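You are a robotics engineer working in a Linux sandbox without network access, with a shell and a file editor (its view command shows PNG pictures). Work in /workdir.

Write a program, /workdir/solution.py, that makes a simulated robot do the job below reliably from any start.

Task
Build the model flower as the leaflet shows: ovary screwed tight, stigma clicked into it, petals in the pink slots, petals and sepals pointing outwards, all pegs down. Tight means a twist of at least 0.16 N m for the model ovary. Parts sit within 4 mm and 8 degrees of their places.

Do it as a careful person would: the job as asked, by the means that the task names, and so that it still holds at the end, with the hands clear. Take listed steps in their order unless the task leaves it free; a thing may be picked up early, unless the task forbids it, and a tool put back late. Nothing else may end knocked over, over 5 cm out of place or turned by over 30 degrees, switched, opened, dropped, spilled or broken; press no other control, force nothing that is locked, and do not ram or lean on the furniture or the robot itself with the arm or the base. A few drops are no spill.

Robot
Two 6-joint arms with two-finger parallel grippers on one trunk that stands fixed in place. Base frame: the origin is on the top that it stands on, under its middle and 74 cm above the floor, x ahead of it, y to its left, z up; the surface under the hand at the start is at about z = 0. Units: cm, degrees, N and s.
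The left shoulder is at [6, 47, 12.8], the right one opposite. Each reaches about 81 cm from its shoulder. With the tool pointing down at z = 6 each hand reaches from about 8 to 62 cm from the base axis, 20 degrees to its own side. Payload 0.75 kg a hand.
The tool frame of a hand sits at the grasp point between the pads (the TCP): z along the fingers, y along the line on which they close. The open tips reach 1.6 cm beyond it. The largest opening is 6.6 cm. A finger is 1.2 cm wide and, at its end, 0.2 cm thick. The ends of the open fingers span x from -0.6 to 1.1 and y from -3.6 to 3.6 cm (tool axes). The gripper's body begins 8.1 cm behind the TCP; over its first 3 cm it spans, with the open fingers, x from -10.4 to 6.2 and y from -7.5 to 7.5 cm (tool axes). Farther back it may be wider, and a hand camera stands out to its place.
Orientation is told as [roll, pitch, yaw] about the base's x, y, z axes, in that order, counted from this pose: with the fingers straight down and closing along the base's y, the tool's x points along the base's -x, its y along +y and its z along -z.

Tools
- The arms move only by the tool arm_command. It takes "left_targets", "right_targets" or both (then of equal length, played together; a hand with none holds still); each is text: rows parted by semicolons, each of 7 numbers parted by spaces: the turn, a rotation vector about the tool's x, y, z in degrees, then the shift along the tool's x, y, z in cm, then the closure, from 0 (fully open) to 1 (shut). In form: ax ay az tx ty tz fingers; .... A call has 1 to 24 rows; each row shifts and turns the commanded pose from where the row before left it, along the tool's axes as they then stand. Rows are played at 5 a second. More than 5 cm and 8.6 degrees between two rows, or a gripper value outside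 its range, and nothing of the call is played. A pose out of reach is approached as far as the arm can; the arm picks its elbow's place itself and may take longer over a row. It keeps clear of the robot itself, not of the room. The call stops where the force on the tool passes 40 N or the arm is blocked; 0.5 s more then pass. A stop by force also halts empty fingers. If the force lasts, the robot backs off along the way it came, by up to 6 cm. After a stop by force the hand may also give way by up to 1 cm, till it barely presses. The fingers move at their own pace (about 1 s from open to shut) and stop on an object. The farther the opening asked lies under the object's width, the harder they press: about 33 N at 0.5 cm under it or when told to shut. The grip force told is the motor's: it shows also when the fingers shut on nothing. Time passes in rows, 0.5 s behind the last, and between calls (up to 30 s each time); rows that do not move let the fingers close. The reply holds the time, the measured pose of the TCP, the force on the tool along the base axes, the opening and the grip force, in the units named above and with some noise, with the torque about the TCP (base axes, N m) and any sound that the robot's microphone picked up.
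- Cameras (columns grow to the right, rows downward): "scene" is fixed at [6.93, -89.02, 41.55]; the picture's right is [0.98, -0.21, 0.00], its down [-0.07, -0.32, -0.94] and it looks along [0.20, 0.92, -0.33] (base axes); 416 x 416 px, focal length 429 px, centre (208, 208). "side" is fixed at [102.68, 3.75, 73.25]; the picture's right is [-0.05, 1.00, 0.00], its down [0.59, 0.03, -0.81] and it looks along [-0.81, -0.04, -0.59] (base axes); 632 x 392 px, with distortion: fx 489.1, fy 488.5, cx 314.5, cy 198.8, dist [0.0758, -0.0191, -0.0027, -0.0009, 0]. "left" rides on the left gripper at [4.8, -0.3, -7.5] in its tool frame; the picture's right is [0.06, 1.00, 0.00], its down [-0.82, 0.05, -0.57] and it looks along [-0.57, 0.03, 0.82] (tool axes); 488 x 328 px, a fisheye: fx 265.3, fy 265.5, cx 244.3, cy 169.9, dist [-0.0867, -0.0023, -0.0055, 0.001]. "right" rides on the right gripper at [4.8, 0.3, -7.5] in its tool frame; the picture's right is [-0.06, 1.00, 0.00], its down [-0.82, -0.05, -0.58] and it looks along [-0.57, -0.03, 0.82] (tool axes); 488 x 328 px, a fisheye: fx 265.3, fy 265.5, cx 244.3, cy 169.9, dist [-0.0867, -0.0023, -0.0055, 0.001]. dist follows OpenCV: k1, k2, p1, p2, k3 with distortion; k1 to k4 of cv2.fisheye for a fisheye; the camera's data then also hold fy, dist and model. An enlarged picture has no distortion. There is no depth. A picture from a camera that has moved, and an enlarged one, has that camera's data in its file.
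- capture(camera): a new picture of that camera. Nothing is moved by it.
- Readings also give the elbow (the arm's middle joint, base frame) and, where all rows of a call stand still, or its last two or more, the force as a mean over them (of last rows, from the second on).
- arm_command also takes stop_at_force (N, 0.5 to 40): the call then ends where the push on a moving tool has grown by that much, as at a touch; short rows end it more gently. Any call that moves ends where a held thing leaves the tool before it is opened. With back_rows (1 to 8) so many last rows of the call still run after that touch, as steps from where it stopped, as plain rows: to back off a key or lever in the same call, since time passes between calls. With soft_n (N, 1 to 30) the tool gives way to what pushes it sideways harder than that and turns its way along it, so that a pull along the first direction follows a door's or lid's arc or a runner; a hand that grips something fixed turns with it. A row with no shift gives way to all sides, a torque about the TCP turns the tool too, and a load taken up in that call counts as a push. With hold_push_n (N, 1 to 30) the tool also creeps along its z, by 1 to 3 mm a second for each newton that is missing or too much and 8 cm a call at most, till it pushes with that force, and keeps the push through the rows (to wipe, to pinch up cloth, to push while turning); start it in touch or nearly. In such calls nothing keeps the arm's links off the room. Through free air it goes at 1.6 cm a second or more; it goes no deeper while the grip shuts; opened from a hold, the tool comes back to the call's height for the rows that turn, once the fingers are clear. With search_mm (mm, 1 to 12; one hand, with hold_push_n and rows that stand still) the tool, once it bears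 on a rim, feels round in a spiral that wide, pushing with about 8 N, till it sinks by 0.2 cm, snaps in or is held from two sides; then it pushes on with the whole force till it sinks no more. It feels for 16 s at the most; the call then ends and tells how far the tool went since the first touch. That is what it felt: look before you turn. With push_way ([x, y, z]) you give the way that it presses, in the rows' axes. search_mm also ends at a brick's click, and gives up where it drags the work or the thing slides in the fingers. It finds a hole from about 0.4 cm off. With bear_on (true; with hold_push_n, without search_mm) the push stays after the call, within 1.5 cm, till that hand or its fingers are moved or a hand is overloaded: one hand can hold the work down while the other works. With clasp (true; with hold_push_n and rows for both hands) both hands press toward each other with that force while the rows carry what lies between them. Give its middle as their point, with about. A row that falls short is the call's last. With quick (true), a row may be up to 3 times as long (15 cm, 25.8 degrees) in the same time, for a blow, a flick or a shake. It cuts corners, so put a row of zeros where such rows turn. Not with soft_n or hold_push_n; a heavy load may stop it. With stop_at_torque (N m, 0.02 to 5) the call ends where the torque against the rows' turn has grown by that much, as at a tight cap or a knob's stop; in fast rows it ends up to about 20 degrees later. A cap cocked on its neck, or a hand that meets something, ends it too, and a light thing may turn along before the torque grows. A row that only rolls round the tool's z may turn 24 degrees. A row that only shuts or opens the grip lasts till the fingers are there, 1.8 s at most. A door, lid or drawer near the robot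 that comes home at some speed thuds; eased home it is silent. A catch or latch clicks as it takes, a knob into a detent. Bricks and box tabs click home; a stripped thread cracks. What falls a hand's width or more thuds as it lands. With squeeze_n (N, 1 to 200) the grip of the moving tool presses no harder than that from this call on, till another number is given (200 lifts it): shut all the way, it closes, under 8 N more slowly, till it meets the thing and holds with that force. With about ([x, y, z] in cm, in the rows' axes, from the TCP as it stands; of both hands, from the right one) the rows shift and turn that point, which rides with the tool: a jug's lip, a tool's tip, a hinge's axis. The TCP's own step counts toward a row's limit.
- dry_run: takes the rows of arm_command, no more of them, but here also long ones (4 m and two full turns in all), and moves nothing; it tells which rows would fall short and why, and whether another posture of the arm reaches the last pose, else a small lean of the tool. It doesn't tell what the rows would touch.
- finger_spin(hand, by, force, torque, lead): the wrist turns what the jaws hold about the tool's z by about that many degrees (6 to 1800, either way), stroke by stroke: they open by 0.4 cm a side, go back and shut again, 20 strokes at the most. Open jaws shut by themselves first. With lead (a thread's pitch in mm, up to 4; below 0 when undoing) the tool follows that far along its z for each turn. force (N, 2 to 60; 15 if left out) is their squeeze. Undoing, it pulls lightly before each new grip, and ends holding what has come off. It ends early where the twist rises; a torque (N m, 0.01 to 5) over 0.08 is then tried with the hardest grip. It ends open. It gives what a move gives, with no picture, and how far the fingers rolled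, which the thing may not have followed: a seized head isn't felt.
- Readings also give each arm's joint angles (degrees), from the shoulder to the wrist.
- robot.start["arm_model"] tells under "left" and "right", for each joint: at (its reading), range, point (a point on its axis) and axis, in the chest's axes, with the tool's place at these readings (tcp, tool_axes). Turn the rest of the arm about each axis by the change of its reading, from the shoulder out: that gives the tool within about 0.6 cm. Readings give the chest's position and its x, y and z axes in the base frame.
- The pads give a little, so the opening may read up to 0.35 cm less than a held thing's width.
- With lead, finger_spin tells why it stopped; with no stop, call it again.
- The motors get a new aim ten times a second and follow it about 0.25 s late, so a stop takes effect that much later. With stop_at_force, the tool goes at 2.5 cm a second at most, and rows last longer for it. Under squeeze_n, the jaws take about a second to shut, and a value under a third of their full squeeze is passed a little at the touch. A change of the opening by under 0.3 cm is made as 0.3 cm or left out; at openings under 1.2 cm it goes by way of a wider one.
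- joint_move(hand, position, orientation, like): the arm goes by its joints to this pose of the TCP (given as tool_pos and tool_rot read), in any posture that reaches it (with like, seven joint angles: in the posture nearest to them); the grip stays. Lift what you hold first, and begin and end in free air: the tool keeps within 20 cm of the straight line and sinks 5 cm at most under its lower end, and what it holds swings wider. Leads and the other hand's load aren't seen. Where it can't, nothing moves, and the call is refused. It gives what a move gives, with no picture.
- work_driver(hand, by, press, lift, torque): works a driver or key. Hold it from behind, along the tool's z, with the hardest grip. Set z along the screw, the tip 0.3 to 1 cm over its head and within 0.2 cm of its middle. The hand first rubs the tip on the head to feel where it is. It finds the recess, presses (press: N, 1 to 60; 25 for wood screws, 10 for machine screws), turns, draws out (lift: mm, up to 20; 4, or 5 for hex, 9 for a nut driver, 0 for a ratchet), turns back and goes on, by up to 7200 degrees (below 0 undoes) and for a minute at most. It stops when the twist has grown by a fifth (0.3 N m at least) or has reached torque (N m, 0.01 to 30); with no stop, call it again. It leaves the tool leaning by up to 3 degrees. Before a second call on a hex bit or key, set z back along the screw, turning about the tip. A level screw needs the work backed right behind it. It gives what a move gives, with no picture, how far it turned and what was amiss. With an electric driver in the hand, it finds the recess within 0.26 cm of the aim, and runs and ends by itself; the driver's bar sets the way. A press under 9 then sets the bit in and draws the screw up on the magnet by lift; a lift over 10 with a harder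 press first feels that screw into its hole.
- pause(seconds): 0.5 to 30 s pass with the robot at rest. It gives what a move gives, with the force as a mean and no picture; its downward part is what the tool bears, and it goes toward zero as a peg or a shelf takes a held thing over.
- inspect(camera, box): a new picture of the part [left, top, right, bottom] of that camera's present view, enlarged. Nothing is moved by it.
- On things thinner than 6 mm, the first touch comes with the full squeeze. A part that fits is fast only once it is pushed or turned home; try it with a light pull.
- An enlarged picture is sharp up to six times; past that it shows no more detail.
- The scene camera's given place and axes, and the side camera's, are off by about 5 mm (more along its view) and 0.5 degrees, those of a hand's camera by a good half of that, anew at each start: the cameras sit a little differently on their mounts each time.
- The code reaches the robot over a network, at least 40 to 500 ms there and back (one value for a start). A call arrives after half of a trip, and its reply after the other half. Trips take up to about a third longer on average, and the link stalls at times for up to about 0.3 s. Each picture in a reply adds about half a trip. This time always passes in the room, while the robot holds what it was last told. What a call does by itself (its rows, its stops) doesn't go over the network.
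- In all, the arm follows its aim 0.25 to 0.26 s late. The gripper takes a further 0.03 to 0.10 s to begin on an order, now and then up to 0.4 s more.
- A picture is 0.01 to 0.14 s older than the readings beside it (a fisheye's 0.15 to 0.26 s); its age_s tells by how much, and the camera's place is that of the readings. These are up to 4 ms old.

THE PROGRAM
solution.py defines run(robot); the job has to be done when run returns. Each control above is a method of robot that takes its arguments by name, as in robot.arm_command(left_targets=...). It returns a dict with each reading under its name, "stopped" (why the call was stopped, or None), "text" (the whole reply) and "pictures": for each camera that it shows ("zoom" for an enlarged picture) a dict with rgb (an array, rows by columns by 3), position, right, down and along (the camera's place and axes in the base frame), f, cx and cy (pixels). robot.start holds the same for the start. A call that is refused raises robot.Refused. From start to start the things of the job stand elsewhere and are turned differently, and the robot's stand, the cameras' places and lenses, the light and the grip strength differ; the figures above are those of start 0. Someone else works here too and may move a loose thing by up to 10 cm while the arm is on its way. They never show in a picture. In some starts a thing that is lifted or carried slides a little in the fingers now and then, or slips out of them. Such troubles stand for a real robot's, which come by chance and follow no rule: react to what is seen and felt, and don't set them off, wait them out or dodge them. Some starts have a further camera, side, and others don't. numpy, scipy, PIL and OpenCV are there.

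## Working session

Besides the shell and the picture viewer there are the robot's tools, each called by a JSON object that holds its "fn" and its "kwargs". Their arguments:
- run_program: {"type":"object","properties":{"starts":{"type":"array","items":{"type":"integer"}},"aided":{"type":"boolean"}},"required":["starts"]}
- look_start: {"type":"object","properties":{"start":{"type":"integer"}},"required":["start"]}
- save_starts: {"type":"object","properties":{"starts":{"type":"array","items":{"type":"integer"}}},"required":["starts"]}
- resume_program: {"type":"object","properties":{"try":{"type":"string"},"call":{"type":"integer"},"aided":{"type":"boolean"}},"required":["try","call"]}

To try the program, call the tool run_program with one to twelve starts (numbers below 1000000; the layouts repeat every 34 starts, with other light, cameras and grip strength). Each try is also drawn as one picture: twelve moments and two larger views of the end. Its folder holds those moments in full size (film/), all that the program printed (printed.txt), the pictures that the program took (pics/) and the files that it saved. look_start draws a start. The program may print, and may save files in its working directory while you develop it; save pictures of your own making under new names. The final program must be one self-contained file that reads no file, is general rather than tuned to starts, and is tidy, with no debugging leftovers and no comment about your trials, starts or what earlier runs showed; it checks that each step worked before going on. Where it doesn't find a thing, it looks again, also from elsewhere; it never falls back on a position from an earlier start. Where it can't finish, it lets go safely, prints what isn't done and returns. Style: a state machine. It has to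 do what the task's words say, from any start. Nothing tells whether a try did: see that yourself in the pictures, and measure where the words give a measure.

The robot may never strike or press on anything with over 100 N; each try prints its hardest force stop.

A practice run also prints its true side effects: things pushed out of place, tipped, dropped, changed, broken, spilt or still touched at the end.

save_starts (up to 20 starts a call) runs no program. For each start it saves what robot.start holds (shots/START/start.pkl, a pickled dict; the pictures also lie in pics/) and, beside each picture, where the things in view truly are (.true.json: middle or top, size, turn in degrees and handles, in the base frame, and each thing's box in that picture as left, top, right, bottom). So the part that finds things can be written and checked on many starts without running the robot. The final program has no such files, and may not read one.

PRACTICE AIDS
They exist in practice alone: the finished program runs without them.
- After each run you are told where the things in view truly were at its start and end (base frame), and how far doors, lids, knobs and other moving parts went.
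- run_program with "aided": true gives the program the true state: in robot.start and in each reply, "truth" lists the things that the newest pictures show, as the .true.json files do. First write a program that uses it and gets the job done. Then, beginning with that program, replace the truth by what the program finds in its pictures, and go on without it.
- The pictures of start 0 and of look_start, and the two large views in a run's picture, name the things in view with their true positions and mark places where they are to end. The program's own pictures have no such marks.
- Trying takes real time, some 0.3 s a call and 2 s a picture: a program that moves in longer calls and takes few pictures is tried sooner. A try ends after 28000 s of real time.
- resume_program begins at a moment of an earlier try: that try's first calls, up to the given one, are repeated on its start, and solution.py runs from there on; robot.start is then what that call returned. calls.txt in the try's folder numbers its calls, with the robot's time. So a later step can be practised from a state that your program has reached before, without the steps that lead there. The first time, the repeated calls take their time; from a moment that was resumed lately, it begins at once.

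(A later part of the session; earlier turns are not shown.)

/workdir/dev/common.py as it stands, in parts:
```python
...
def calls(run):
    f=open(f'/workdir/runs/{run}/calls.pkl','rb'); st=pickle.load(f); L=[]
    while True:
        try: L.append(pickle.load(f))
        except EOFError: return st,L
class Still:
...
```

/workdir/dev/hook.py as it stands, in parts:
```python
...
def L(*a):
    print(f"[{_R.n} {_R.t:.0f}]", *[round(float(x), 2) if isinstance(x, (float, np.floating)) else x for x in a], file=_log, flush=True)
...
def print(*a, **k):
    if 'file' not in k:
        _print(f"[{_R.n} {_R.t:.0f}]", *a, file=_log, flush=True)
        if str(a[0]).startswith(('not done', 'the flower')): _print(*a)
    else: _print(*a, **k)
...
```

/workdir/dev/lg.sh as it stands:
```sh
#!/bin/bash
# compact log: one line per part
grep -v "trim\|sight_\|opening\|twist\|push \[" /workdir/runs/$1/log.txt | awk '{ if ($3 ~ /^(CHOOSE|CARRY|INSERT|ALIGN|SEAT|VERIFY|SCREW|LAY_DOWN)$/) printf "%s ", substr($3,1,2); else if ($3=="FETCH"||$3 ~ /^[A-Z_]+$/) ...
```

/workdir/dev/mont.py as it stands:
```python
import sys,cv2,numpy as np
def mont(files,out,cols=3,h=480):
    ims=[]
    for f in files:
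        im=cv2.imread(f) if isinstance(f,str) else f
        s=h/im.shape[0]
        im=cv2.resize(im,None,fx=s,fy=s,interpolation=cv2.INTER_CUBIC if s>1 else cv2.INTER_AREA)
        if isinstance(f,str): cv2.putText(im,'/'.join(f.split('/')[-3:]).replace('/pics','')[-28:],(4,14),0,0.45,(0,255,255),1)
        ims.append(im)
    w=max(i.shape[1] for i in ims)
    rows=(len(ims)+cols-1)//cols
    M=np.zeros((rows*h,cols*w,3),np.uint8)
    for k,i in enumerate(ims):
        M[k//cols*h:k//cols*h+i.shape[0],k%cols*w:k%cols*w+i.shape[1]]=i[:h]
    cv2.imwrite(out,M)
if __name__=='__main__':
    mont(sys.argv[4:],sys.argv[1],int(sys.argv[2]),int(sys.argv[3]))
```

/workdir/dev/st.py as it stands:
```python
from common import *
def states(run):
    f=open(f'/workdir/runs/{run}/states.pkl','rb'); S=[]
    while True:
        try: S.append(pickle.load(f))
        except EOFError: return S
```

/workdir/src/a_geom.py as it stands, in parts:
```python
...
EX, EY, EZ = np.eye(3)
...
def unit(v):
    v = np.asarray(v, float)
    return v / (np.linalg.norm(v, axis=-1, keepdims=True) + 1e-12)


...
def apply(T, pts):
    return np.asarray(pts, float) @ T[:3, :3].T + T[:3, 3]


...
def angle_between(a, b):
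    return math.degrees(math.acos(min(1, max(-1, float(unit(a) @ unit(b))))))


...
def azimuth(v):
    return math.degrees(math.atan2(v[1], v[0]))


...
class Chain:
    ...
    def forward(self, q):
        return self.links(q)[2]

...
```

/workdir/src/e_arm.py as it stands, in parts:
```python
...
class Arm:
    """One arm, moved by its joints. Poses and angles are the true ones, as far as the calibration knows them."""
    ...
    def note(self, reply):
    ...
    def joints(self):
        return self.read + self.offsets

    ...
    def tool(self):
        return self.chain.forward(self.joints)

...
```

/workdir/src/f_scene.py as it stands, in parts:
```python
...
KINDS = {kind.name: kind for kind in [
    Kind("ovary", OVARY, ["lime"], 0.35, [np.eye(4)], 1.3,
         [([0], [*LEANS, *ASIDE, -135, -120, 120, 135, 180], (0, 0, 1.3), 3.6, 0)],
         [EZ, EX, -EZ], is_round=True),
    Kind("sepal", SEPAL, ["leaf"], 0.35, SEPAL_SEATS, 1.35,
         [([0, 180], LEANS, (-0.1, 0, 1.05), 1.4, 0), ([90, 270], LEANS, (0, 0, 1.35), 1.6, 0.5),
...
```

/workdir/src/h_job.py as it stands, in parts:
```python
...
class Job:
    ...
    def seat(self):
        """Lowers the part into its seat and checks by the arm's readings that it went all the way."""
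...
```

View /workdir/runs/026_start35/film.png

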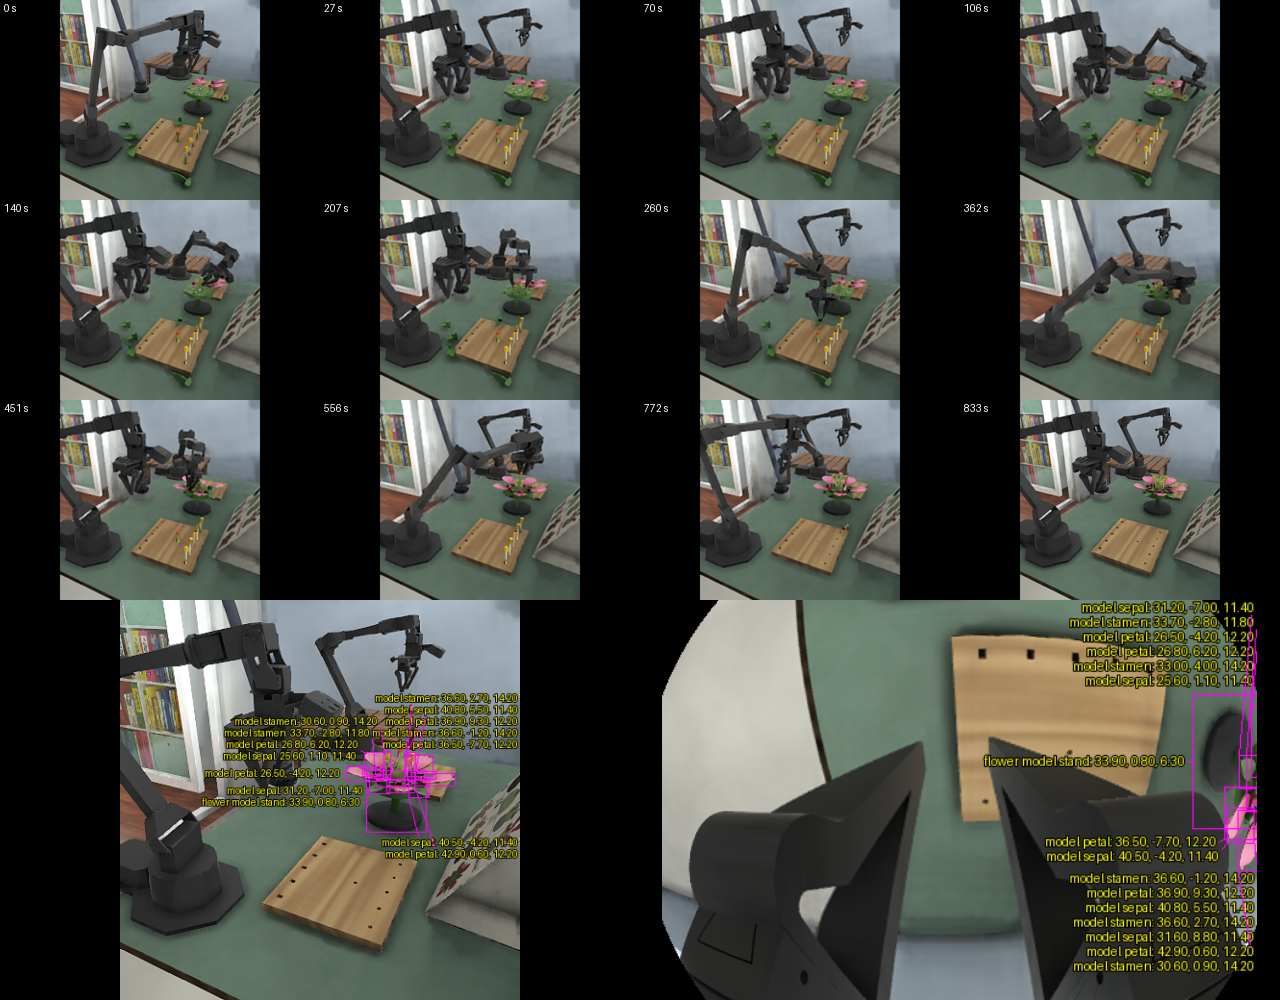

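```bash
cd /workdir; R=runs/026_start35; awk '$1>="[298" && $1<="[313" && length($1)==4' $R/log.txt | cut -c1-170 | head -24; echo ...; awk '$1>="[398" && $1<="[449" && length($1)==4' $R/log.txt | grep -v "sight_fitted [sp][ep][pt]al" | cut -c1-170
```

```text
[298 501]     sight_stand pic 86 q 0.88 seen 0.41 n1 [ 0.02 -0.01  0.   -0.2   0.   -0.13]
[298 501]     sight_fitted petal True pic 86 q 0.81 seen 0.53 n1 [ 0.02 -0.09  0.03 -2.86  1.46 -0.06]
[298 501] CHOOSE
[298 501] FETCH stigma [ 35.  -31.9   3.7] [-0.  0.  1.] right 0/10 0.18 
[301 507]     sight_part pic 87 q 0.97 seen 1.00 n1 [-0.05 -0.03 -0.13 -0.31 -0.47  1.54]
[303 510]     trim 1 True [ 0.22  0.23  0.26  0.33 -0.74 -0.14] -> [ 0.1   0.08 -0.01 -0.53  0.16  0.18]
[305 513]     trim 1 True [ 0.23  0.03  0.14  0.03 -0.23 -0.03] -> [ 0.06 -0.02 -0.14 -0.51  0.71 -0.19]
[307 516]     opening 1.6
[307 516] CARRY
[308 516]     sight_held pic 88 q 0.80 seen 0.92 n1 [ 0.11  0.01 -0.18 -0.73 -1.42 -0.23]
[308 516] INSERT
[308 516] GIVE_BACK
[308 516] LAY_DOWN
[311 521]     trim 1 True [ 0.17  0.16 -0.41  0.39 -0.25 -0.  ] -> [ 0.06  0.03  0.05  0.41 -0.32  0.47]
[313 524] CHOOSE
[313 524] FETCH stigma [ 34.9 -31.9   4.9] [ 0. -0.  1.] right 0/30 1.55 
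...
[398 643]     sight_stand pic 106 q 0.73 seen 0.39 n1 [ 0.01  0.02  0.07  0.15 -0.13 -0.06]
[398 643]     sight_fitted stamen True pic 106 q 0.93 seen 0.93 n1 [-0.01  0.03  0.11 -1.39  0.21 -1.3 ]
[398 643] CHOOSE
[398 643] FETCH stamen [ 41.7 -21.9   4.8] [ 0. -0.  1.] right 0/0 0.04 
[400 647]     sight_part pic 107 q 0.99 seen 1.00 n1 [-0.11 -0.03 -0.17  0.09 -0.21 -0.71]
[401 649]     trim 0 True [-0.07 -0.01 -0.19  0.21  0.19 -0.12] -> [-0.07 -0.01 -0.19  0.21  0.19 -0.12]
[402 651]     trim 0 True [-0.01 -0.1  -0.1  -0.2   0.18 -0.01] -> [-0.01 -0.1  -0.1  -0.2   0.18 -0.01]
[404 654]     opening 1.14
[404 654] CARRY
[405 654]     sight_held pic 108 q 1.00 seen 0.78 n1 [-0.04 -0.   -0.04  0.08  0.68 -0.17]
[405 654] INSERT
[407 656]     sight_stand pic 109 q 0.72 seen 0.34 n1 [-0.02  0.02 -0.05  0.02  0.03  0.09]
[407 656]     sight_held pic 109 q 1.00 seen 0.75 n1 [ 0.    0.01 -0.   -0.02 -0.03 -0.02]
[407 656] ALIGN
[409 659]     sight_held pic 110 q 0.82 seen 0.84 n13 [-1.25 -0.02 -0.44  2.97 21.   -2.29]
[409 659]     sight_stand pic 110 q 0.83 seen 0.35 n1 [-0.06  0.02  0.01  0.07  0.09 -0.05]
[410 662] INSERT
[410 662] GIVE_BACK
[410 662] LAY_DOWN
[413 670]     trim 1 True [-0.03  0.07 -0.74 -0.33  0.7   0.26] -> [ 0.06 -0.03 -0.07 -0.3   0.02  0.21]
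[415 672] CHOOSE
[415 672] FETCH stamen [ 40.5 -20.7   7.3] [ 0.6 -0.   0.8] right 0/20 1.11 
[417 675]     sight_part pic 111 q 0.64 seen 0.67 n9 [  2.92  -5.15   1.17 -24.22 -98.66 -18.69]
[417 675]     opening 4.45
[417 675] CHOOSE
[417 675] FETCH stamen [ 41.5 -37.    4.8] [-0. -0.  1.] right 0/0 0.04 
[419 678]     sight_part pic 112 q 0.99 seen 1.00 n1 [-0.08  0.02 -0.19  0.5  -0.7  -1.42]
[420 680]     trim 0 True [-0.03 -0.03 -0.13 -0.01 -0.06 -0.13] -> [-0.03 -0.03 -0.13 -0.01 -0.06 -0.13]
[421 682]     trim 0 True [-0.12  0.05 -0.09  0.26  0.12 -0.22] -> [-0.12  0.05 -0.09  0.26  0.12 -0.22]
[423 685]     opening 1.14
[423 685] CARRY
[424 685]     sight_held pic 113 q 0.97 seen 0.79 n1 [ 0.04 -0.01 -0.02 -0.72 -1.53 -0.14]
[424 685] INSERT
[426 690]     sight_stand pic 114 q 0.70 seen 0.30 n1 [-0.04  0.05 -0.04 -0.08  0.01  0.25]
[426 690]     sight_held pic 114 q 0.96 seen 0.79 n1 [ 0.01  0.01 -0.03  0.08 -0.05  0.01]
[426 690] ALIGN
[428 692]     sight_held pic 115 q 0.40 seen 0.85 n13 [-1.53  0.05 -0.1   0.2  46.82 -1.04]
[428 692]     sight_stand pic 115 q 0.82 seen 0.36 n1 [ 0.02 -0.01  0.04 -0.24 -0.2  -0.14]
[433 698]     trim 5 True [ 0.07 -0.15 -0.48 -0.29 -0.01 -0.25] -> [-0.02  0.02  0.19  0.28 -0.05  0.12]
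[433 698] SEAT
[434 700] stamen seated -0.41
[436 704] VERIFY
[437 704]     sight_stand pic 116 q 0.81 seen 0.41 n1 [ 0.03 -0.    0.01 -0.15 -0.08  0.09]
[437 704]     sight_fitted stamen False pic 116 q 0.40 seen 0.80 n1 [ 0.6   0.36 -0.48  6.63 -1.83 -0.51]
[437 704] INSPECT
[441 712]     sight_stand pic 117 q 0.85 seen 0.41 n1 [-0.04 -0.08  0.03  0.15  0.28 -0.04]
[443 715]     sight_stand pic 118 q 0.81 seen 0.40 n1 [ 0.06  0.02 -0.04  0.11  0.15 -0.06]
[445 717]     sight_stand pic 119 q 0.90 seen 0.34 n1 [-0.07 -0.02  0.05  0.11 -0.31 -0.07]
[447 722]     sight_stand pic 120 q 0.83 seen 0.40 n1 [ 0.02 -0.03 -0.05 -0.09  0.16  0.21]
[449 724]     sight_stand pic 121 q 0.88 seen 0.33 n1 [ 0.07  0.04  0.08  0.    0.07 -0.01]
[449 724]     sight_fitted ovary True pic 121 q 0.96 seen 0.73 n1 [-0.01  0.04  0.11  0.17  0.22 -0.96]
[449 724]     sight_fitted stigma True pic 121 q 0.87 seen 0.96 n1 [ 0.01  0.04  0.13 -0.34 -0.01  3.2 ]
[449 724]     sight_fitted stamen True pic 121 q 0.93 seen 0.90 n1 [-0.03 -0.02 -0.08 -0.58  0.1   1.09]
[449 724]     sight_fitted stamen True pic 121 q 0.93 seen 0.94 n1 [-0.03  0.02 -0.09 -0.    0.59 -0.56]
[449 724]     sight_fitted stamen False pic 121 q 0.17 seen 0.69 n1 [  0.62   0.27  -0.15   0.32 -14.01  -0.25]
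[449 724]   fitted Counter({'sepal': 5, 'petal': 5, 'stamen': 3, 'ovary': 1, 'stigma': 1}) loose [('stamen', array([ 41.6, -42. ,   4.8])), ('stamen', array([ 42.6, -17.1
[449 724] CHOOSE
[449 724] FETCH stamen [ 41.6 -42.    4.8] [0. 0. 1.] right 0/10 0.08 
```

```bash
cd /workdir; R=runs/026_start35; ls $R | grep "o1[01][0-9]" | tr '\n' ' '; python3 dev/mont.py view/a.png 4 380 $R/o109_held.jpg $R/o110_held.jpg $R/o114_held.jpg $R/o115_held.jpg $R/o116_fitted.jpg $R/o119_stand.jpg $(ls $R/o144_stand.jpg $R/o142_stand.jpg); tail -22 $R/log.txt | cut -c1-150
```

```text
o100_held.jpg o100_stand.jpg o101_fitted.jpg o101_stand.jpg o102_part.jpg o103_held.jpg o104_held.jpg o104_stand.jpg o105_held.jpg o105_stand.jpg o106_fitted.jpg o106_stand.jpg o107_part.jpg o108_held.jpg o109_held.jpg o109_stand.jpg o110_held.jpg o110_stand.jpg o111_part.jpg o112_part.jpg o113_held.jpg o114_held.jpg o114_stand.jpg o115_held.jpg o115_stand.jpg o116_fitted.jpg o116_stand.jpg o117_stand.jpg o118_stand.jpg o119_stand.jpg [512 827]     sight_fitted sepal True pic 144 q 0.96 seen 0.86 n1 [ 0.12  0.01  0.07 -0.23  2.86  0.03]
[512 827]     sight_fitted sepal True pic 144 q 0.93 seen 0.91 n1 [ 0.1  -0.04  0.07  0.99  2.65 -0.3 ]
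[512 827]     sight_fitted sepal True pic 144 q 0.88 seen 0.76 n1 [ 0.09  0.02  0.07  1.37  2.36 -0.44]
[512 827]     sight_fitted sepal True pic 144 q 0.92 seen 0.71 n1 [ 0.14 -0.04  0.03 -0.88  2.46  0.29]
[512 827]     sight_fitted sepal True pic 144 q 0.93 seen 0.77 n1 [ 0.09 -0.01  0.02 -0.97  2.61  0.16]
[512 827]     sight_fitted petal True pic 144 q 0.93 seen 0.60 n1 [ 0.04  0.02  0.15  0.54  3.53 -0.08]
[512 827]     sight_fitted petal True pic 144 q 0.89 seen 0.56 n1 [ 0.02  0.02  0.05  0.62  2.5  -0.02]
[512 827]     sight_fitted petal True pic 144 q 0.86 seen 0.61 n1 [ 0.03 -0.03  0.06  0.21  2.28 -0.34]
[512 827]     sight_fitted petal True pic 144 q 0.85 seen 0.51 n1 [ 0.08 -0.1  -0.01 -1.72  1.9   0.33]
[512 827]     sight_fitted petal True pic 144 q 0.88 seen 0.54 n1 [ 0.    0.03  0.06  0.42  3.78 -0.13]
[512 827]     sight_fitted stigma True pic 144 q 0.90 seen 0.95 n1 [ 0.01  0.03  0.14 -0.45  0.05  3.38]
[512 827]     sight_fitted stamen True pic 144 q 0.93 seen 0.89 n1 [-0.03 -0.02 -0.08 -0.58  0.1   0.08]
[512 827]     sight_fitted stamen True pic 144 q 0.93 seen 0.94 n1 [-0.02  0.01 -0.08 -0.02  0.51 -0.97]
[512 827]     sight_fitted stamen False pic 144 q 0.20 seen 0.68 n1 [  0.71   0.28  -0.14  -1.17 -14.28  -0.4 ]
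[512 827]     sight_fitted stamen True pic 144 q 0.96 seen 0.90 n1 [-0.04 -0.   -0.06  0.49  0.25 -0.45]
[512 827]     sight_fitted stamen True pic 144 q 0.97 seen 0.69 n1 [-0.    0.03 -0.06 -0.2  -0.4   1.75]
[512 827]   fitted Counter({'sepal': 5, 'petal': 5, 'stamen': 5, 'ovary': 1, 'stigma': 1}) loose []
[512 827] CHOOSE
[512 827] FINISH
[513 833] the flower is built
[513 833]   fitted Counter({'sepal': 5, 'petal': 5, 'stamen': 5, 'ovary': 1, 'stigma': 1}) loose []
[513 833] END
```

View /workdir/view/a.png

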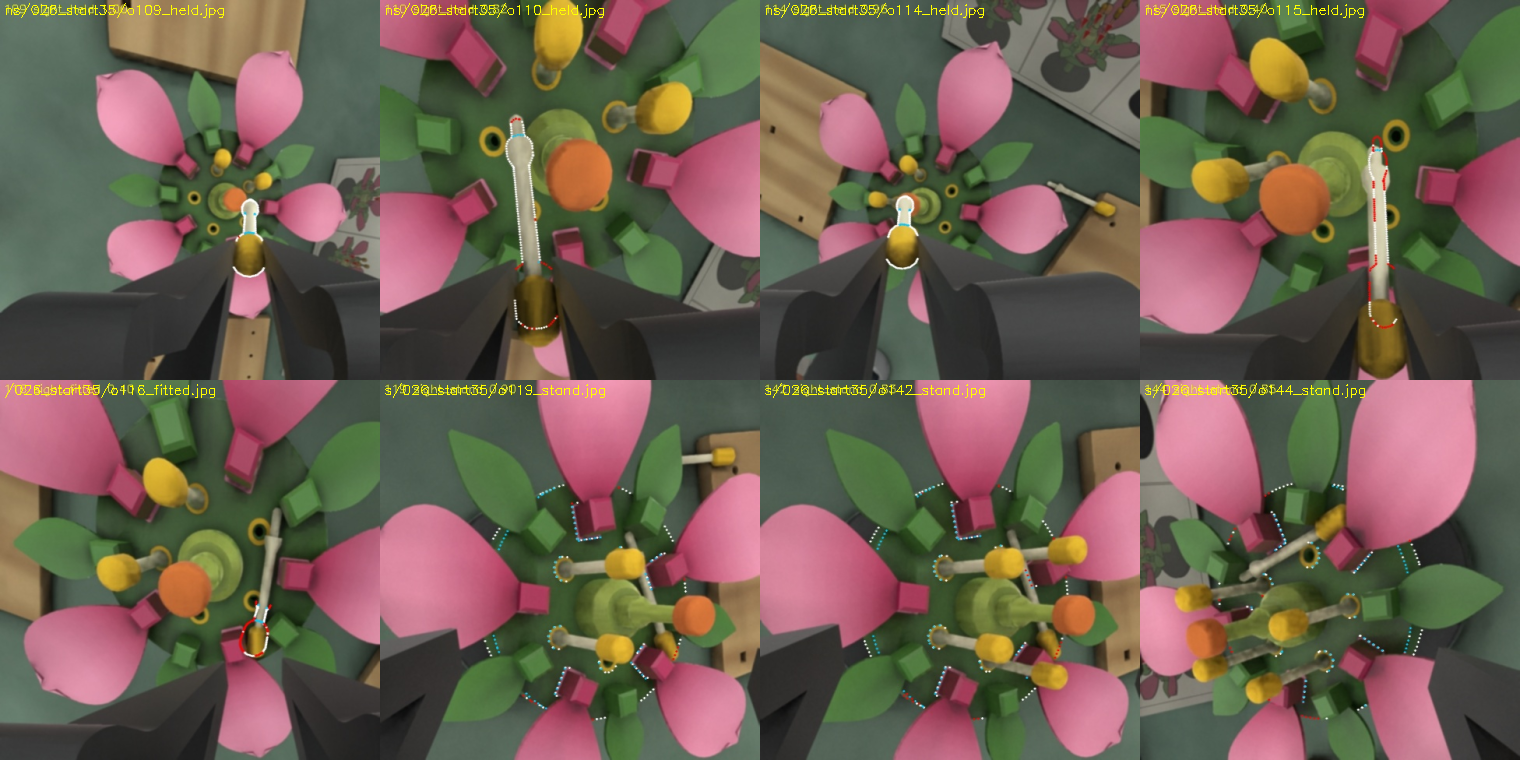

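```bash
cd /workdir; cat > dev/t32.py <<'EOF'
from st import *
# foot path (in the disc's axes, relative to the seat) of each ALIGN's first move
np.set_printoptions(precision=2)
run=sys.argv[1]; st,L=calls(run); S=states(run)
for name,d in S:
    if name!='align' or d['plan'][0][0] not in sys.argv[2:]: continue
    K=KINDS[d['plan'][0][0]]; h=d['arm']; a=Arm(Still(st),h); a.offsets=d['arms'][h]['offsets']; n=d['n']; held=d['job']['held']; stand=d['scene'][0]; seat=stand@K.seats[d['plan'][4]]
    def foot(): return apply(a.tool@held,K.foot)-[*seat[:2,3],11.2]
    a.read=d['arms'][h]['read']; rad=unit((seat[:3,3]-a.chain.shoulder)*[1,1,0]); B=np.array([rad,np.cross(EZ,rad),EZ])
    print(n,K.name,'centre at',B@(stand[:3,3]-seat[:3,3]),'tool x',B@a.tool[:3,0],'q',a.joints.round(0),'foot',B@foot(),end=' ')
    nm,kw,o=L[n]
    if nm!='arm_command': print(); continue
    T=a.chain.forward(d['arms'][h]['aim']); pts=[]
    a.note(o); print('->',a.joints.round(0),B@foot(),'F',B@o[h+'_wrist_force'],len(kw[h+'_targets'].split(';')))
EOF
python3 dev/t32.py 026_start35 stamen;python3 dev/t32.py 026_start37 stamen
```

```text
372 stamen centre at [-3.07  1.35 -0.  ] tool x [-0.71  0.38 -0.6 ] q [ 61.  25.  47. -10.  72.  28.] foot [ 3.18  0.22 11.19] -> [61. 36. 41. -8. 84. 26.] [0.01 0.16 0.61] F [-8.02 -1.13 -3.2 ] 7
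390 stamen centre at [-2.39 -2.35 -0.01] tool x [-0.5   0.67 -0.55] q [ 68.  27.  43. -18.  78.  53.] foot [ 3.06  0.06 11.48] -> [ 67.  39.  38. -16.  90.  50.] [-0.1   0.1   0.42] F [-10.15  -0.13  -2.7 ] 8
407 stamen centre at [3.28 0.67 0.02] tool x [0.71 0.66 0.25] q [ 59.  26.  38.  -1.  96. 139.] foot [ 3.45  0.12 11.71] -> [ 58.  35.  41.  -0. 102. 138.] [ 0.43 -0.1   1.28] F [0.61 0.72 1.  ] 8
426 stamen centre at [3.28 0.68 0.01] tool x [ 0.78 -0.55  0.3 ] q [  59.   22.   46.    0.   91. -146.] foot [ 3.29  0.13 11.51] -> [  59.   32.   47.   -0.   98. -146.] [0.14 0.12 0.92] F [-3.42  0.62 -0.3 ] 7
460 stamen centre at [ 1.46 -3.01 -0.01] tool x [-0.54  0.75 -0.38] q [ 66.  22.  48. -10.  85.  53.] foot [ 2.67 -0.08 11.16] -> [65. 34. 43. -8. 95. 51.] [0.02 0.05 0.8 ] F [-8.83  0.92 -2.7 ] 7
494 stamen centre at [0.2  3.34 0.01] tool x [0.13 0.6  0.79] q [ 38.  36.  37.  52.  97. 100.] foot [ 0.89  0.09 10.98] -> [38. 34. 58. 50. 88. 88.] [-0.04 -0.33  0.6 ] F [1.61 0.12 1.8 ] 8
569 stamen centre at [ 1.03 -3.19 -0.02] tool x [-0.56  0.63 -0.54] q [ 73.  28.  40. -16.  79.  48.] foot [ 2.82  0.32 11.65] -> [ 72.  41.  33. -13.  92.  44.] [-0.03  0.1   1.  ] F [-8.06  0.13 -2.5 ] 8
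585 stamen centre at [0.7  3.28 0.01] tool x [-0.64 -0.51 -0.58] q [ 57.  25.  46.  13.  74. -38.] foot [ 2.86 -0.07 11.36] -> [ 58.  38.  38.  11.  87. -35.] [-0.07 -0.1   0.74] F [-8.52  0.6  -2.6 ] 7
601 stamen centre at [ 3.35  0.18 -0.01] tool x [-0.86 -0.05 -0.51] q [64. 24. 43.  0. 81. -3.] foot [ 3.29 -0.07 11.93] -> [64. 36. 38.  1. 93. -3.] [0.26 0.02 1.77] F [0.63 0.3  1.6 ] 8
606 stamen centre at [3.35 0.18 0.02] tool x [0.27 0.83 0.5 ] q [ 55.  25.  46.  24.  83. 107.] foot [ 3.02 -0.17 11.66] -> [ 56.  37.  42.  21.  93. 112.] [ 0.15 -0.01  0.78] F [-8.36  0.32 -3.  ] 8
708 stamen centre at [ 3.15 -1.14 -0.01] tool x [ 0.65 -0.43  0.63] q [ 43.  -2.  87.  31.  71. 128.] foot [-0.21  0.12 10.06] -> [ 43.  -2. 107.  38.  52. 113.] [-0.19  0.01  0.35] F [1.58 0.04 1.4 ] 7
873 stamen centre at [-2.87  1.72 -0.02] tool x [0.4  0.54 0.74] q [ 52.  33.  39.  35.  74. 122.] foot [ 1.63 -0.04 11.56] -> [ 52.  35.  50.  34.  71. 120.] [-0.06  0.12  0.88] F [ 0.59 -0.93  1.4 ] 8
```

```bash
cd /workdir; dev/lg.sh 026_start37 200 | cut -c1-200
```

```text
[0 0] CALIBRATE {  cal [31.45 6.01 11.2 0. 0. 5.27] [-0.36 -0.24 0.41 -1.16 -2.16 -1.01] [-0.87 -0.55 0.22 3.45 -4.18 1.53]} 
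[30 41] SURVEY {  cpu 19.46} {  missing {} boards 2 leaflet True} CH 
[51 74] FETCH ovary [36.1 24.7  3.8] [ 1. -0. -0.] left 0/50 5.27  CH 
[54 92] FETCH ovary [36.1 24.8  3.6] [1. 0. 0.] left 0/90 6.87 RELAY CA LA CH 
[66 109] FETCH ovary [11.5 17.8  1.8] [1. 0. 0.] left 0/50 1.87  CA IN AL SE {  ovary seated 0.42} VE CH SC SC SC SC 
[107 199] STOPPED stopped in row 8 (left hand): the torque grew by the amount asked; the commanded pose is now the measured one 
[107 199] TIGHTEN CH 
[119 213] FETCH sepal [ 29.8 -13.6   2. ] [ 0.1 -0.4  0.9] left -90/10 1.12  CA IN AL SE {  sepal seated 1.47} AL SE {  sepal seated 1.44} AL SE {  sepal seated 1.42} AL SE {  sepal seated 1.53} AL SE
[185 283] RECOVER 
[186 285] GIVE_BACK LA CH 
[192 296] FETCH sepal [12.4 18.1  1.1] [-0.3 -0.   0.9] left 0/10 0.39  CH 
[194 299] FETCH sepal [12.2 17.9  1.5] [-0.3 -0.   0.9] left 0/10 0.39  CH 
[196 302] FETCH sepal [12.4 17.9  0.9] [-0.3 -0.   0.9] left 0/10 0.38  CA IN 
[213 328] GIVE_BACK LA CH 
[219 339] FETCH sepal [20.5 -6.   1. ] [-0.3 -0.   0.9] left -180/0 1.03  CA IN AL SE {  sepal seated -0.05} VE CH 
[235 363] FETCH sepal [ 22.4 -21.3   1.9] [-0.1  0.1  1. ] right 0/30 0.84  CA IN AL SE {  sepal seated 0.16} VE CH 
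[259 391] FETCH sepal [  6.2 -23.3   0.9] [-0.3  0.   0.9] right 0/30 0.54  
[261 394] SURVEY {  missing {} boards 2 leaflet True} CH 
[272 408] FETCH sepal [ 37.5 -41.4   1.5] [0.2 1.  0. ] right 90/50 3.71  CA IN AL SE {  sepal seated -0.0} VE CH 
[293 437] FETCH sepal [ 12.9 -30.6   0.9] [-0.3 -0.   0.9] right 90/10 0.95  CA IN AL SE {  sepal seated -0.01} VE CH 
[310 460] FETCH sepal [ 12.9 -20.8   1.3] [-0.2  0.  -1. ] right 90/120 19.26 RELAY CH 
[317 472] FETCH sepal [ 12.9 -21.    1.2] [-0.2 -0.  -1. ] right -90/140 19.85 RELAY CA LA CH 
[329 495] FETCH sepal [  7.4 -13.6   1.5] [ 0.2  1.  -0. ] right 90/90 13.87 RELAY CA LA CH 
[342 519] FETCH sepal [ 11.4 -20.2   1.5] [0.2 1.  0. ] left 90/40 7.82  CA IN AL SE {  sepal seated 1.29} AL SE {  sepal seated 0.05} VE CH 
[380 565] FETCH petal [22.1 26.3  2.8] [-0.1 -0.   1. ] left 0/0 0.0  CA IN AL SE {  petal seated 0.04} VE CH 
[397 588] FETCH petal [24.8 43.3  2.8] [-0.1 -0.   1. ] left 0/10 0.19  CA IN AL SE {  petal seated 0.21} VE CH 
[413 610] FETCH petal [40.1 43.5  1.6] [-0.3  0.1  0.9] left 0/10 0.13  CA IN AL SE {  petal seated 0.3} VE CH 
[431 635] FETCH petal [34.4 33.   2.8] [-0.1 -0.   1. ] left 0/0 0.0  CA IN AL SE {  petal seated 0.1} VE CH 
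[449 658] FETCH petal [23.4 34.8  2.8] [-0.1 -0.   1. ] left 0/0 0.01  CA IN AL SE {  petal seated 0.07} VE CH 
[468 683] FETCH stigma [ 31.4 -26.2   3.7] [ 0. -0.  1.] right 0/20 0.38  CA IN AL SE {  stigma seated 0.3} VE CH 
[486 706] PRESS 
[505 728] SOUND heard: snap CH 
[508 732] FETCH stamen [ 38.  -36.2   4.8] [0. 0. 1.] right 0/40 4.09  CA IN {  cpu 6.21} 
[530 773] GIVE_BACK LA CH 
[534 783] FETCH stamen [ 38.  -31.2   4.8] [0. 0. 1.] right 0/40 4.09  CA IN {  cpu 5.7} 
[555 823] GIVE_BACK LA CH 
[560 834] FETCH stamen [ 37.9 -16.2   4.8] [ 0. -0.  1.] right 0/20 0.34  CA IN AL SE {  stamen seated 0.28} VE CH 
[576 858] FETCH stamen [ 37.9 -21.2   4.8] [0. 0. 1.] right 0/20 0.34  CA IN AL SE {  stamen seated 0.39} VE CH 
[592 880] FETCH stamen [ 37.9 -26.2   4.8] [-0. -0.  1.] right 0/10 0.13  CA IN AL IN AL SE {  stamen seated -0.09} VE 
[616 914] INSPECT {  fitted Counter({'sepal': 5, 'petal': 5, 'stamen': 3, 'ovary': 1, 'stigma': 1}) loose [('stamen', array([ 10.6, -20. , 0.8])), ('stamen', array([ 8.6, -11.7, 0.7]))]} CH 
[628 933] FETCH stamen [ 10.6 -20.    0.8] [ 1.  0. -0.] right 0/90 10.05 RELAY CA LA CH 
[641 959] FETCH stamen [  7.9 -26.6   0.8] [ 1.  0. -0.] left 0/50 4.1  CA IN {  cpu 7.28} 
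[666 1003] GIVE_BACK LA CH 
[671 1013] FETCH stamen [ 7.5 21.7  0.8] [ 1.  0. -0.] left 0/50 8.35  CA IN {  cpu 7.9} 
[692 1053] GIVE_BACK LA CH 
[697 1062] FETCH stamen [ 8.6 13.8  0.7] [ 1.  0. -0.] left 0/40 10.59  CA IN AL SE {  stamen seated -0.04} VE CH 
[735 1101] FETCH stamen [  8.6 -11.7   0.7] [ 1.  0. -0.] right 0/40 11.6  CA IN 
[746 1117] GIVE_BACK LA CH 
[751 1124] FETCH stamen [ 10.6 -20.3   0.8] [ 1.  0. -0.] right 0/90 14.75 RELAY CA LA CH 
[763 1144] FETCH stamen [ 10.6 -20.2   0.8] [ 1. -0. -0.] right 0/90 14.69 RELAY CA LA CH 
[775 1159] FETCH stamen [ 10.6 -20.2   0.7] [ 1. -0. -0.] right 0/90 14.73 RELAY CA LA CH 
[788 1175] FETCH stamen [ 10.6 -20.2   0.8] [ 1. -0. -0.] right 0/90 14.7 RELAY CA LA CH 
[800 1191] FETCH stamen [ 10.6 -20.2   0.8] [ 1.  0. -0.] right 0/90 14.59 RELAY CA LA CH 
[812 1206] FETCH stamen [ 10.7 -20.2   0.8] [ 1.  0. -0.] right 0/90 14.59 RELAY CA LA CH 
[824 1222] SURVEY {  missing {} boards 2 leaflet True} CH 
[835 1238] FETCH stamen [ 10.7 -19.9   0.6] [ 1. -0.  0.] right 0/40 8.09  CA IN {  cpu 7.15} 
[859 1283] GIVE_BACK LA CH 
[864 1292] FETCH stamen [ 11.  -20.4   1.6] [1. 0. 0.] right 0/40 9.81  CA IN AL SE {  stamen seated -0.02} VE CH 
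[882 1315] INSPECT {  fitted Counter({'sepal': 5, 'petal': 5, 'stamen': 5, 'ovary': 1, 'stigma': 1}) loose []} CH 
[894 1334] FINISH {  the flower is built} {  fitted Counter({'sepal': 5, 'petal': 5, 'stamen': 5, 'ovary': 1, 'stigma': 1}) loose []} 
[895 1340] END 
```

```bash
cd /workdir; cat > dev/rg.sh <<'EOF'
#!/bin/bash
# rg.sh RUN a b [width]: log lines of calls a..b
awk -v a=$2 -v b=$3 '{n=substr($1,2)+0; if(n>=a&&n<=b) print}' /workdir/runs/$1/log.txt | sed 's/  */ /g; s/sight_//' | cut -c1-${4:-130}
EOF
chmod +x dev/rg.sh; dev/rg.sh 026_start37 119 150; echo; dev/rg.sh 026_start37 180 186 200;  echo; dev/rg.sh 026_start37 192 213; echo; dev/rg.sh 026_start37 514 530
```

```text
[119 213] CHOOSE
[119 213] FETCH sepal [ 29.8 -13.6 2. ] [ 0.1 -0.4 0.9] left -90/10 1.12 
[121 218] part pic 39 q 1.00 seen 1.00 n1 [ 0.11 0.1 0.09 -1.7 -1.5 -0.83]
[122 220] trim 0 True [ 0.05 -0.06 0.02 -0.3 0.27 0.11] -> [ 0.05 -0.06 0.02 -0.3 0.27 0.11]
[124 222] trim 1 True [ 0.14 -0.12 0.11 -0.29 0.14 0.27] -> [0.12 0.05 0.05 0.13 0.13 0.09]
[126 225] opening 1.47
[126 225] CARRY
[127 225] held pic 40 q 0.97 seen 0.76 n1 [ 0. 0.02 0.06 -0.16 -0.03 -0.28]
[127 225] INSERT
[129 227] stand pic 41 q 0.62 seen 0.79 n1 [ 0.16 0.02 0.03 0.06 -0.13 -0.7 ]
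[129 227] held pic 41 q 0.94 seen 0.71 n1 [ 0. 0. -0. -0.17 -0.34 -0.19]
[129 227] ALIGN
[131 229] held pic 42 q 0.98 seen 0.71 n1 [ 0.01 -0. -0.02 -0.02 0.02 0.19]
[131 229] stand pic 42 q 0.64 seen 0.73 n1 [-0.01 0.03 -0.09 -0.01 -0.07 0.24]
[132 230] trim 1 True [ 0.05 0.21 -0.31 -0.05 -0.12 0.72] -> [ 0.02 0. -0.15 -0.52 -0.02 0.11]
[132 230] SEAT
[133 232] sepal seated 1.47
[134 235] ALIGN
[135 235] held pic 43 q 0.97 seen 0.71 n1 [-0. -0. -0.01 -0. 0.28 0.07]
[135 235] stand pic 43 q 0.61 seen 0.72 n1 [-0.03 -0.01 0.03 -0.02 -0.03 0.05]
[136 236] trim 1 True [ 0.21 -0.13 0.07 -1.54 -0.35 -0.12] -> [ 0.05 0.06 -0.07 -1.02 0.07 -0.1 ]
[136 236] SEAT
[137 238] sepal seated 1.44
[138 240] ALIGN
[139 240] held pic 44 q 0.97 seen 0.71 n1 [-0.01 0. -0. -0.03 0.08 0.01]
[139 240] stand pic 44 q 0.62 seen 0.72 n1 [ 0. 0. 0.03 -0.04 0.02 0.28]
[140 241] trim 1 True [-0. -0.03 0.45 -1.77 -0.07 0.28] -> [ 0.06 -0.05 0.2 -1.59 -0.15 0.28]
[140 241] SEAT
[141 244] sepal seated 1.42
[142 246] ALIGN
[143 246] held pic 45 q 0.94 seen 0.71 n1 [ 0.01 -0.01 -0.01 -0.02 0.05 0.02]
[143 246] stand pic 45 q 0.62 seen 0.74 n1 [ 0. -0.01 -0.07 -0.13 -0.07 0.29]
[149 252] trim 6 False [ 0.22 0.14 0.39 -1.88 -0.2 -0.04] -> [ 0.05 0. -0.32 -2.04 0.19 -0.12]
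[150 252] held pic 46 q 0.94 seen 0.71 n1 [ 0. 0. -0. -0.01 -0.01 0.02]
[150 252] stand pic 46 q 0.63 seen 0.72 n1 [ 0. 0.02 0.12 -0.01 0.04 0.21]

[184 283] trim 6 False [ 0.15 0.31 -0.07 -1.52 0.09 -0.4 ] -> [-0.12 -0. -0.58 -2.33 0.54 -0.32]
[185 283] held pic 51 q 0.94 seen 0.81 n1 [ 0.08 0.01 -0.11 -0.01 1.06 -0.45]
[185 283] stand pic 51 q 0.61 seen 0.71 n1 [ 0.09 -0.02 0.08 -0.01 -0.01 0.1 ]
[185 283] interrupted: out of reach
[185 283] RECOVER
[186 285] GIVE_BACK
[186 285] LAY_DOWN

[192 296] CHOOSE
[192 296] FETCH sepal [12.4 18.1 1.1] [-0.3 -0. 0.9] left 0/10 0.39 
[194 299] part pic 52 q 0.83 seen 1.00 n1 [-0.42 -0.15 0.36 -0.82 0.87 0.47]
[194 299] opening 4.58
[194 299] CHOOSE
[194 299] FETCH sepal [12.2 17.9 1.5] [-0.3 -0. 0.9] left 0/10 0.39 
[196 302] part pic 53 q 0.97 seen 1.00 n9 [ 0.35 -0.03 -0.56 0.71 -1.35 -0.84]
[196 302] opening 4.58
[196 302] CHOOSE
[196 302] FETCH sepal [12.4 17.9 0.9] [-0.3 -0. 0.9] left 0/10 0.38 
[198 305] part pic 54 q 0.94 seen 1.00 n1 [ 0.02 -0.01 -0.04 -0.06 -0.01 0. ]
[199 306] trim 0 True [-0.05 0.16 0.16 -0.13 0.08 -0.03] -> [-0.05 0.16 0.16 -0.13 0.08 -0.03]
[200 308] trim 0 True [-0.04 0.11 0.02 -0.11 0.04 -0.16] -> [-0.04 0.11 0.02 -0.11 0.04 -0.16]
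[202 311] opening 1.28
[202 311] CARRY
[203 311] held pic 55 q 1.00 seen 0.61 n1 [-0.02 0.02 -0.14 -0.35 -0.14 -0.15]
[203 311] INSERT
[205 314] stand pic 56 q 0.53 seen 0.54 n1 [-0.17 -0. -0.1 0.06 -0.04 -0.65]
[213 328] GIVE_BACK
[213 328] LAY_DOWN

[515 744] opening 1.14
[515 744] CARRY
[516 744] held pic 130 q 0.98 seen 0.72 n1 [ 0.04 -0.03 0.04 0.54 0.24 0.07]
[516 744] INSERT
[518 748] stand pic 131 q 0.30 seen 0.06 n1 [-0.03 0.02 0. 0. 0. -0.01]
[530 773] cpu 6.21
[530 773] GIVE_BACK
[530 773] LAY_DOWN
```

```bash
cd /workdir; R=runs/026_start37; cd $R; python3 ../../dev/mont.py ../../view/a.png 3 520 o041_stand.jpg o042_stand.jpg o044_stand.jpg o051_stand.jpg o056_stand.jpg o131_stand.jpg; cd ../..; grep -c . $R/log.txt; grep sight_stand $R/log.txt | awk '{print $7}' | tr '\n' ' '; echo; for r in 35 36 40 43 65; do grep sight_stand runs/026_start$r/log.txt | awk '{s+=$7; if(m==""||$7<m)m=$7} END {print s/NR, m}'; done
```

```text
750
0.99 0.97 0.96 0.98 0.59 0.93 0.61 0.64 0.64 0.62 0.64 0.61 0.62 0.62 0.63 0.63 0.62 0.63 0.63 0.61 0.53 0.97 0.85 0.91 1.00 0.94 0.96 0.89 0.85 0.95 0.96 0.91 0.91 0.95 0.91 0.93 0.96 0.94 0.99 0.99 0.96 0.95 0.99 0.99 0.92 0.93 0.91 0.92 0.96 0.90 0.95 0.81 0.87 0.81 0.84 0.90 0.89 0.30 0.10 0.85 0.84 0.81 0.86 0.75 0.86 0.85 0.78 0.68 0.74 0.82 0.78 0.81 0.88 0.81 0.78 0.40 0.40 0.65 0.86 0.85 0.89 0.82 0.89 0.40 0.63 0.84 0.78 0.78 0.80 0.88 0.80 0.72 
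0.887083 0.52
0.922639 0.74
0.894225 0.71
0.881806 0.67
0.8278 0.30
```

View /workdir/view/a.png

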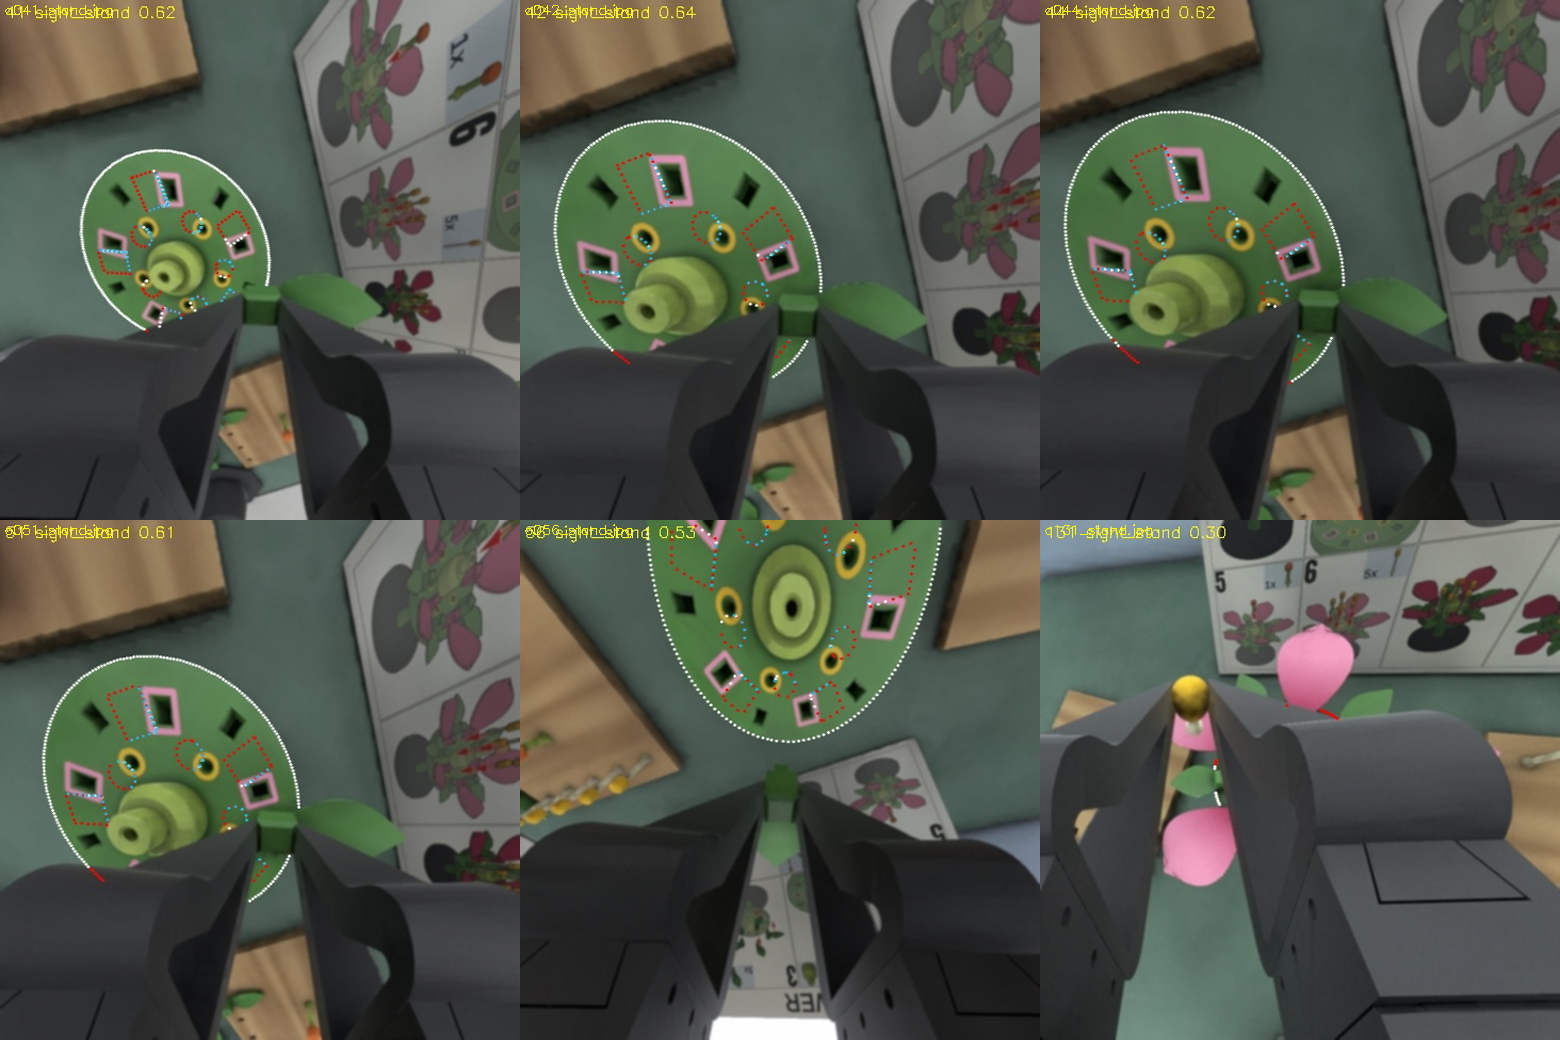

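```bash
cd /workdir; cat > dev/t33.py <<'EOF'
from st import *
np.set_printoptions(precision=2)
for run in sys.argv[1:]:
    st,L=calls(run); S=states(run); print(run)
    for (name,d),(_,d2) in zip(S,S[1:]):
        if name not in('screw','tighten'): continue
        h=d2['arm']; a=Arm(Still(st),h); a.offsets=d['arms'][h]['offsets']; s=f' {name} stand {azimuth(d2["scene"][0][:3,0]):.0f} {d2["scene"][0][:2,3]} '; last=None
        for nm,kw,o in L[d['n']:d2['n']]:
            if nm!='arm_command': continue
            a.note(o); yaw=azimuth(a.tool[:3,1])
            if 'squeeze_n' in kw: s+=f"grip {kw['squeeze_n']} F{o[h+'_finger_force']} w{a.opening} lean {angle_between(a.tool[:3,2],-EZ):.0f}:"; last=yaw; 
            elif last is not None and a.opening<3.7: s+=f" {(last-yaw+20)%360-20:.0f}>{a.torque:.2f}{'!' if o['stopped'] else ''}"
        print(s)
EOF
python3 dev/t33.py 026_start{35,36,37,40,43,65}
```

```text
026_start35
 screw stand 39 [34.47  0.6 ] grip 12 F10.0 w3.5 lean 0: 336>0.11
 screw stand 37 [34.34  0.56] grip 12 F10.6 w3.53 lean 0: 337>0.11
 screw stand 34 [34.08  0.5 ] grip 12 F10.5 w3.5 lean 0: 336>0.13
 screw stand 34 [34.07  0.51] grip 12 F11.3 w3.53 lean 0: 59>-0.18!
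 tighten stand 34 [34.05  0.53] grip 22 F17.9 w3.46 lean 0: 3>0.32 6>0.35 9>0.35 12>0.39
026_start36
 screw stand 65 [28.02  1.03] grip 12 F9.0 w3.48 lean 0: 336>0.12
 screw stand 65 [27.96  1.02] grip 12 F9.9 w3.55 lean 0: 336>0.09
 screw stand 65 [27.95  1.01] grip 12 F9.6 w3.48 lean 0: 336>0.09
 screw stand 65 [27.93  1.03] grip 12 F9.7 w3.53 lean 0: 106>-0.22!
 tighten stand 66 [27.95  1.05] grip 22 F18.9 w3.5 lean 0: 3>0.27 5>0.31 9>0.31 12>0.33 15>0.33
026_start37
 screw stand 6 [31.42  5.98] grip 12 F9.7 w3.38 lean 0: 337>0.15
 screw stand -19 [31.17  5.95] grip 12 F10.1 w3.52 lean 0: 336>0.05
 screw stand -22 [31.37  6.19] grip 12 F9.8 w3.49 lean 0: 336>0.10
 screw stand -23 [31.38  6.2 ] grip 12 F10.5 w3.5 lean 0: 103>-0.27!
 tighten stand -25 [31.32  6.26] grip 22 F18.9 w3.5 lean 0: 3>0.30 6>0.31 9>0.39 12>0.38
026_start40
 screw stand -5 [28.09 -2.66] grip 12 F10.2 w3.55 lean 0: 336>0.09
 screw stand -6 [28.09 -2.55] grip 12 F9.6 w3.48 lean 0: 336>0.12
 screw stand -6 [28.1  -2.57] grip 12 F9.2 w3.54 lean 0: 336>0.06
 screw stand -6 [28.1  -2.56] grip 12 F9.7 w3.48 lean 1: 62>-0.24!
 tighten stand -6 [28.1  -2.54] grip 22 F19.3 w3.46 lean 1: 2>0.27 5>0.34 8>0.37 11>0.39 15>0.40
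026_start43
 screw stand 10 [35.77 -2.55] grip 12 F9.7 w3.55 lean 0: 336>0.08
 screw stand 9 [35.8  -2.53] grip 12 F9.7 w3.49 lean 0: 335>0.12
 screw stand 8 [35.84 -2.66] grip 12 F10.0 w3.55 lean 1: 335>0.10
 screw stand 8 [35.85 -2.64] grip 12 F9.9 w3.49 lean 1: 62>-0.25!
 tighten stand 8 [35.88 -2.68] grip 22 F19.4 w3.46 lean 1: 3>0.28 5>0.27 8>0.30 11>0.34 14>0.39 17>0.38
026_start65
 screw stand 49 [31.84 -2.28] grip 12 F10.1 w3.47 lean 0: 336>0.10
 screw stand 48 [31.87 -2.16] grip 12 F9.8 w3.55 lean 1: 336>0.08
 screw stand 46 [31.78 -1.94] grip 12 F10.1 w3.39 lean 0: 335>0.08
 screw stand 54 [32.54 -0.91] grip 12 F9.9 w3.51 lean 0: 187>-0.23!
 tighten stand 53 [32.5  -0.76] grip 22 F19.5 w3.47 lean 0: 3>0.37 6>0.25 8>0.35 12>0.12 15>0.32 18>0.29
```

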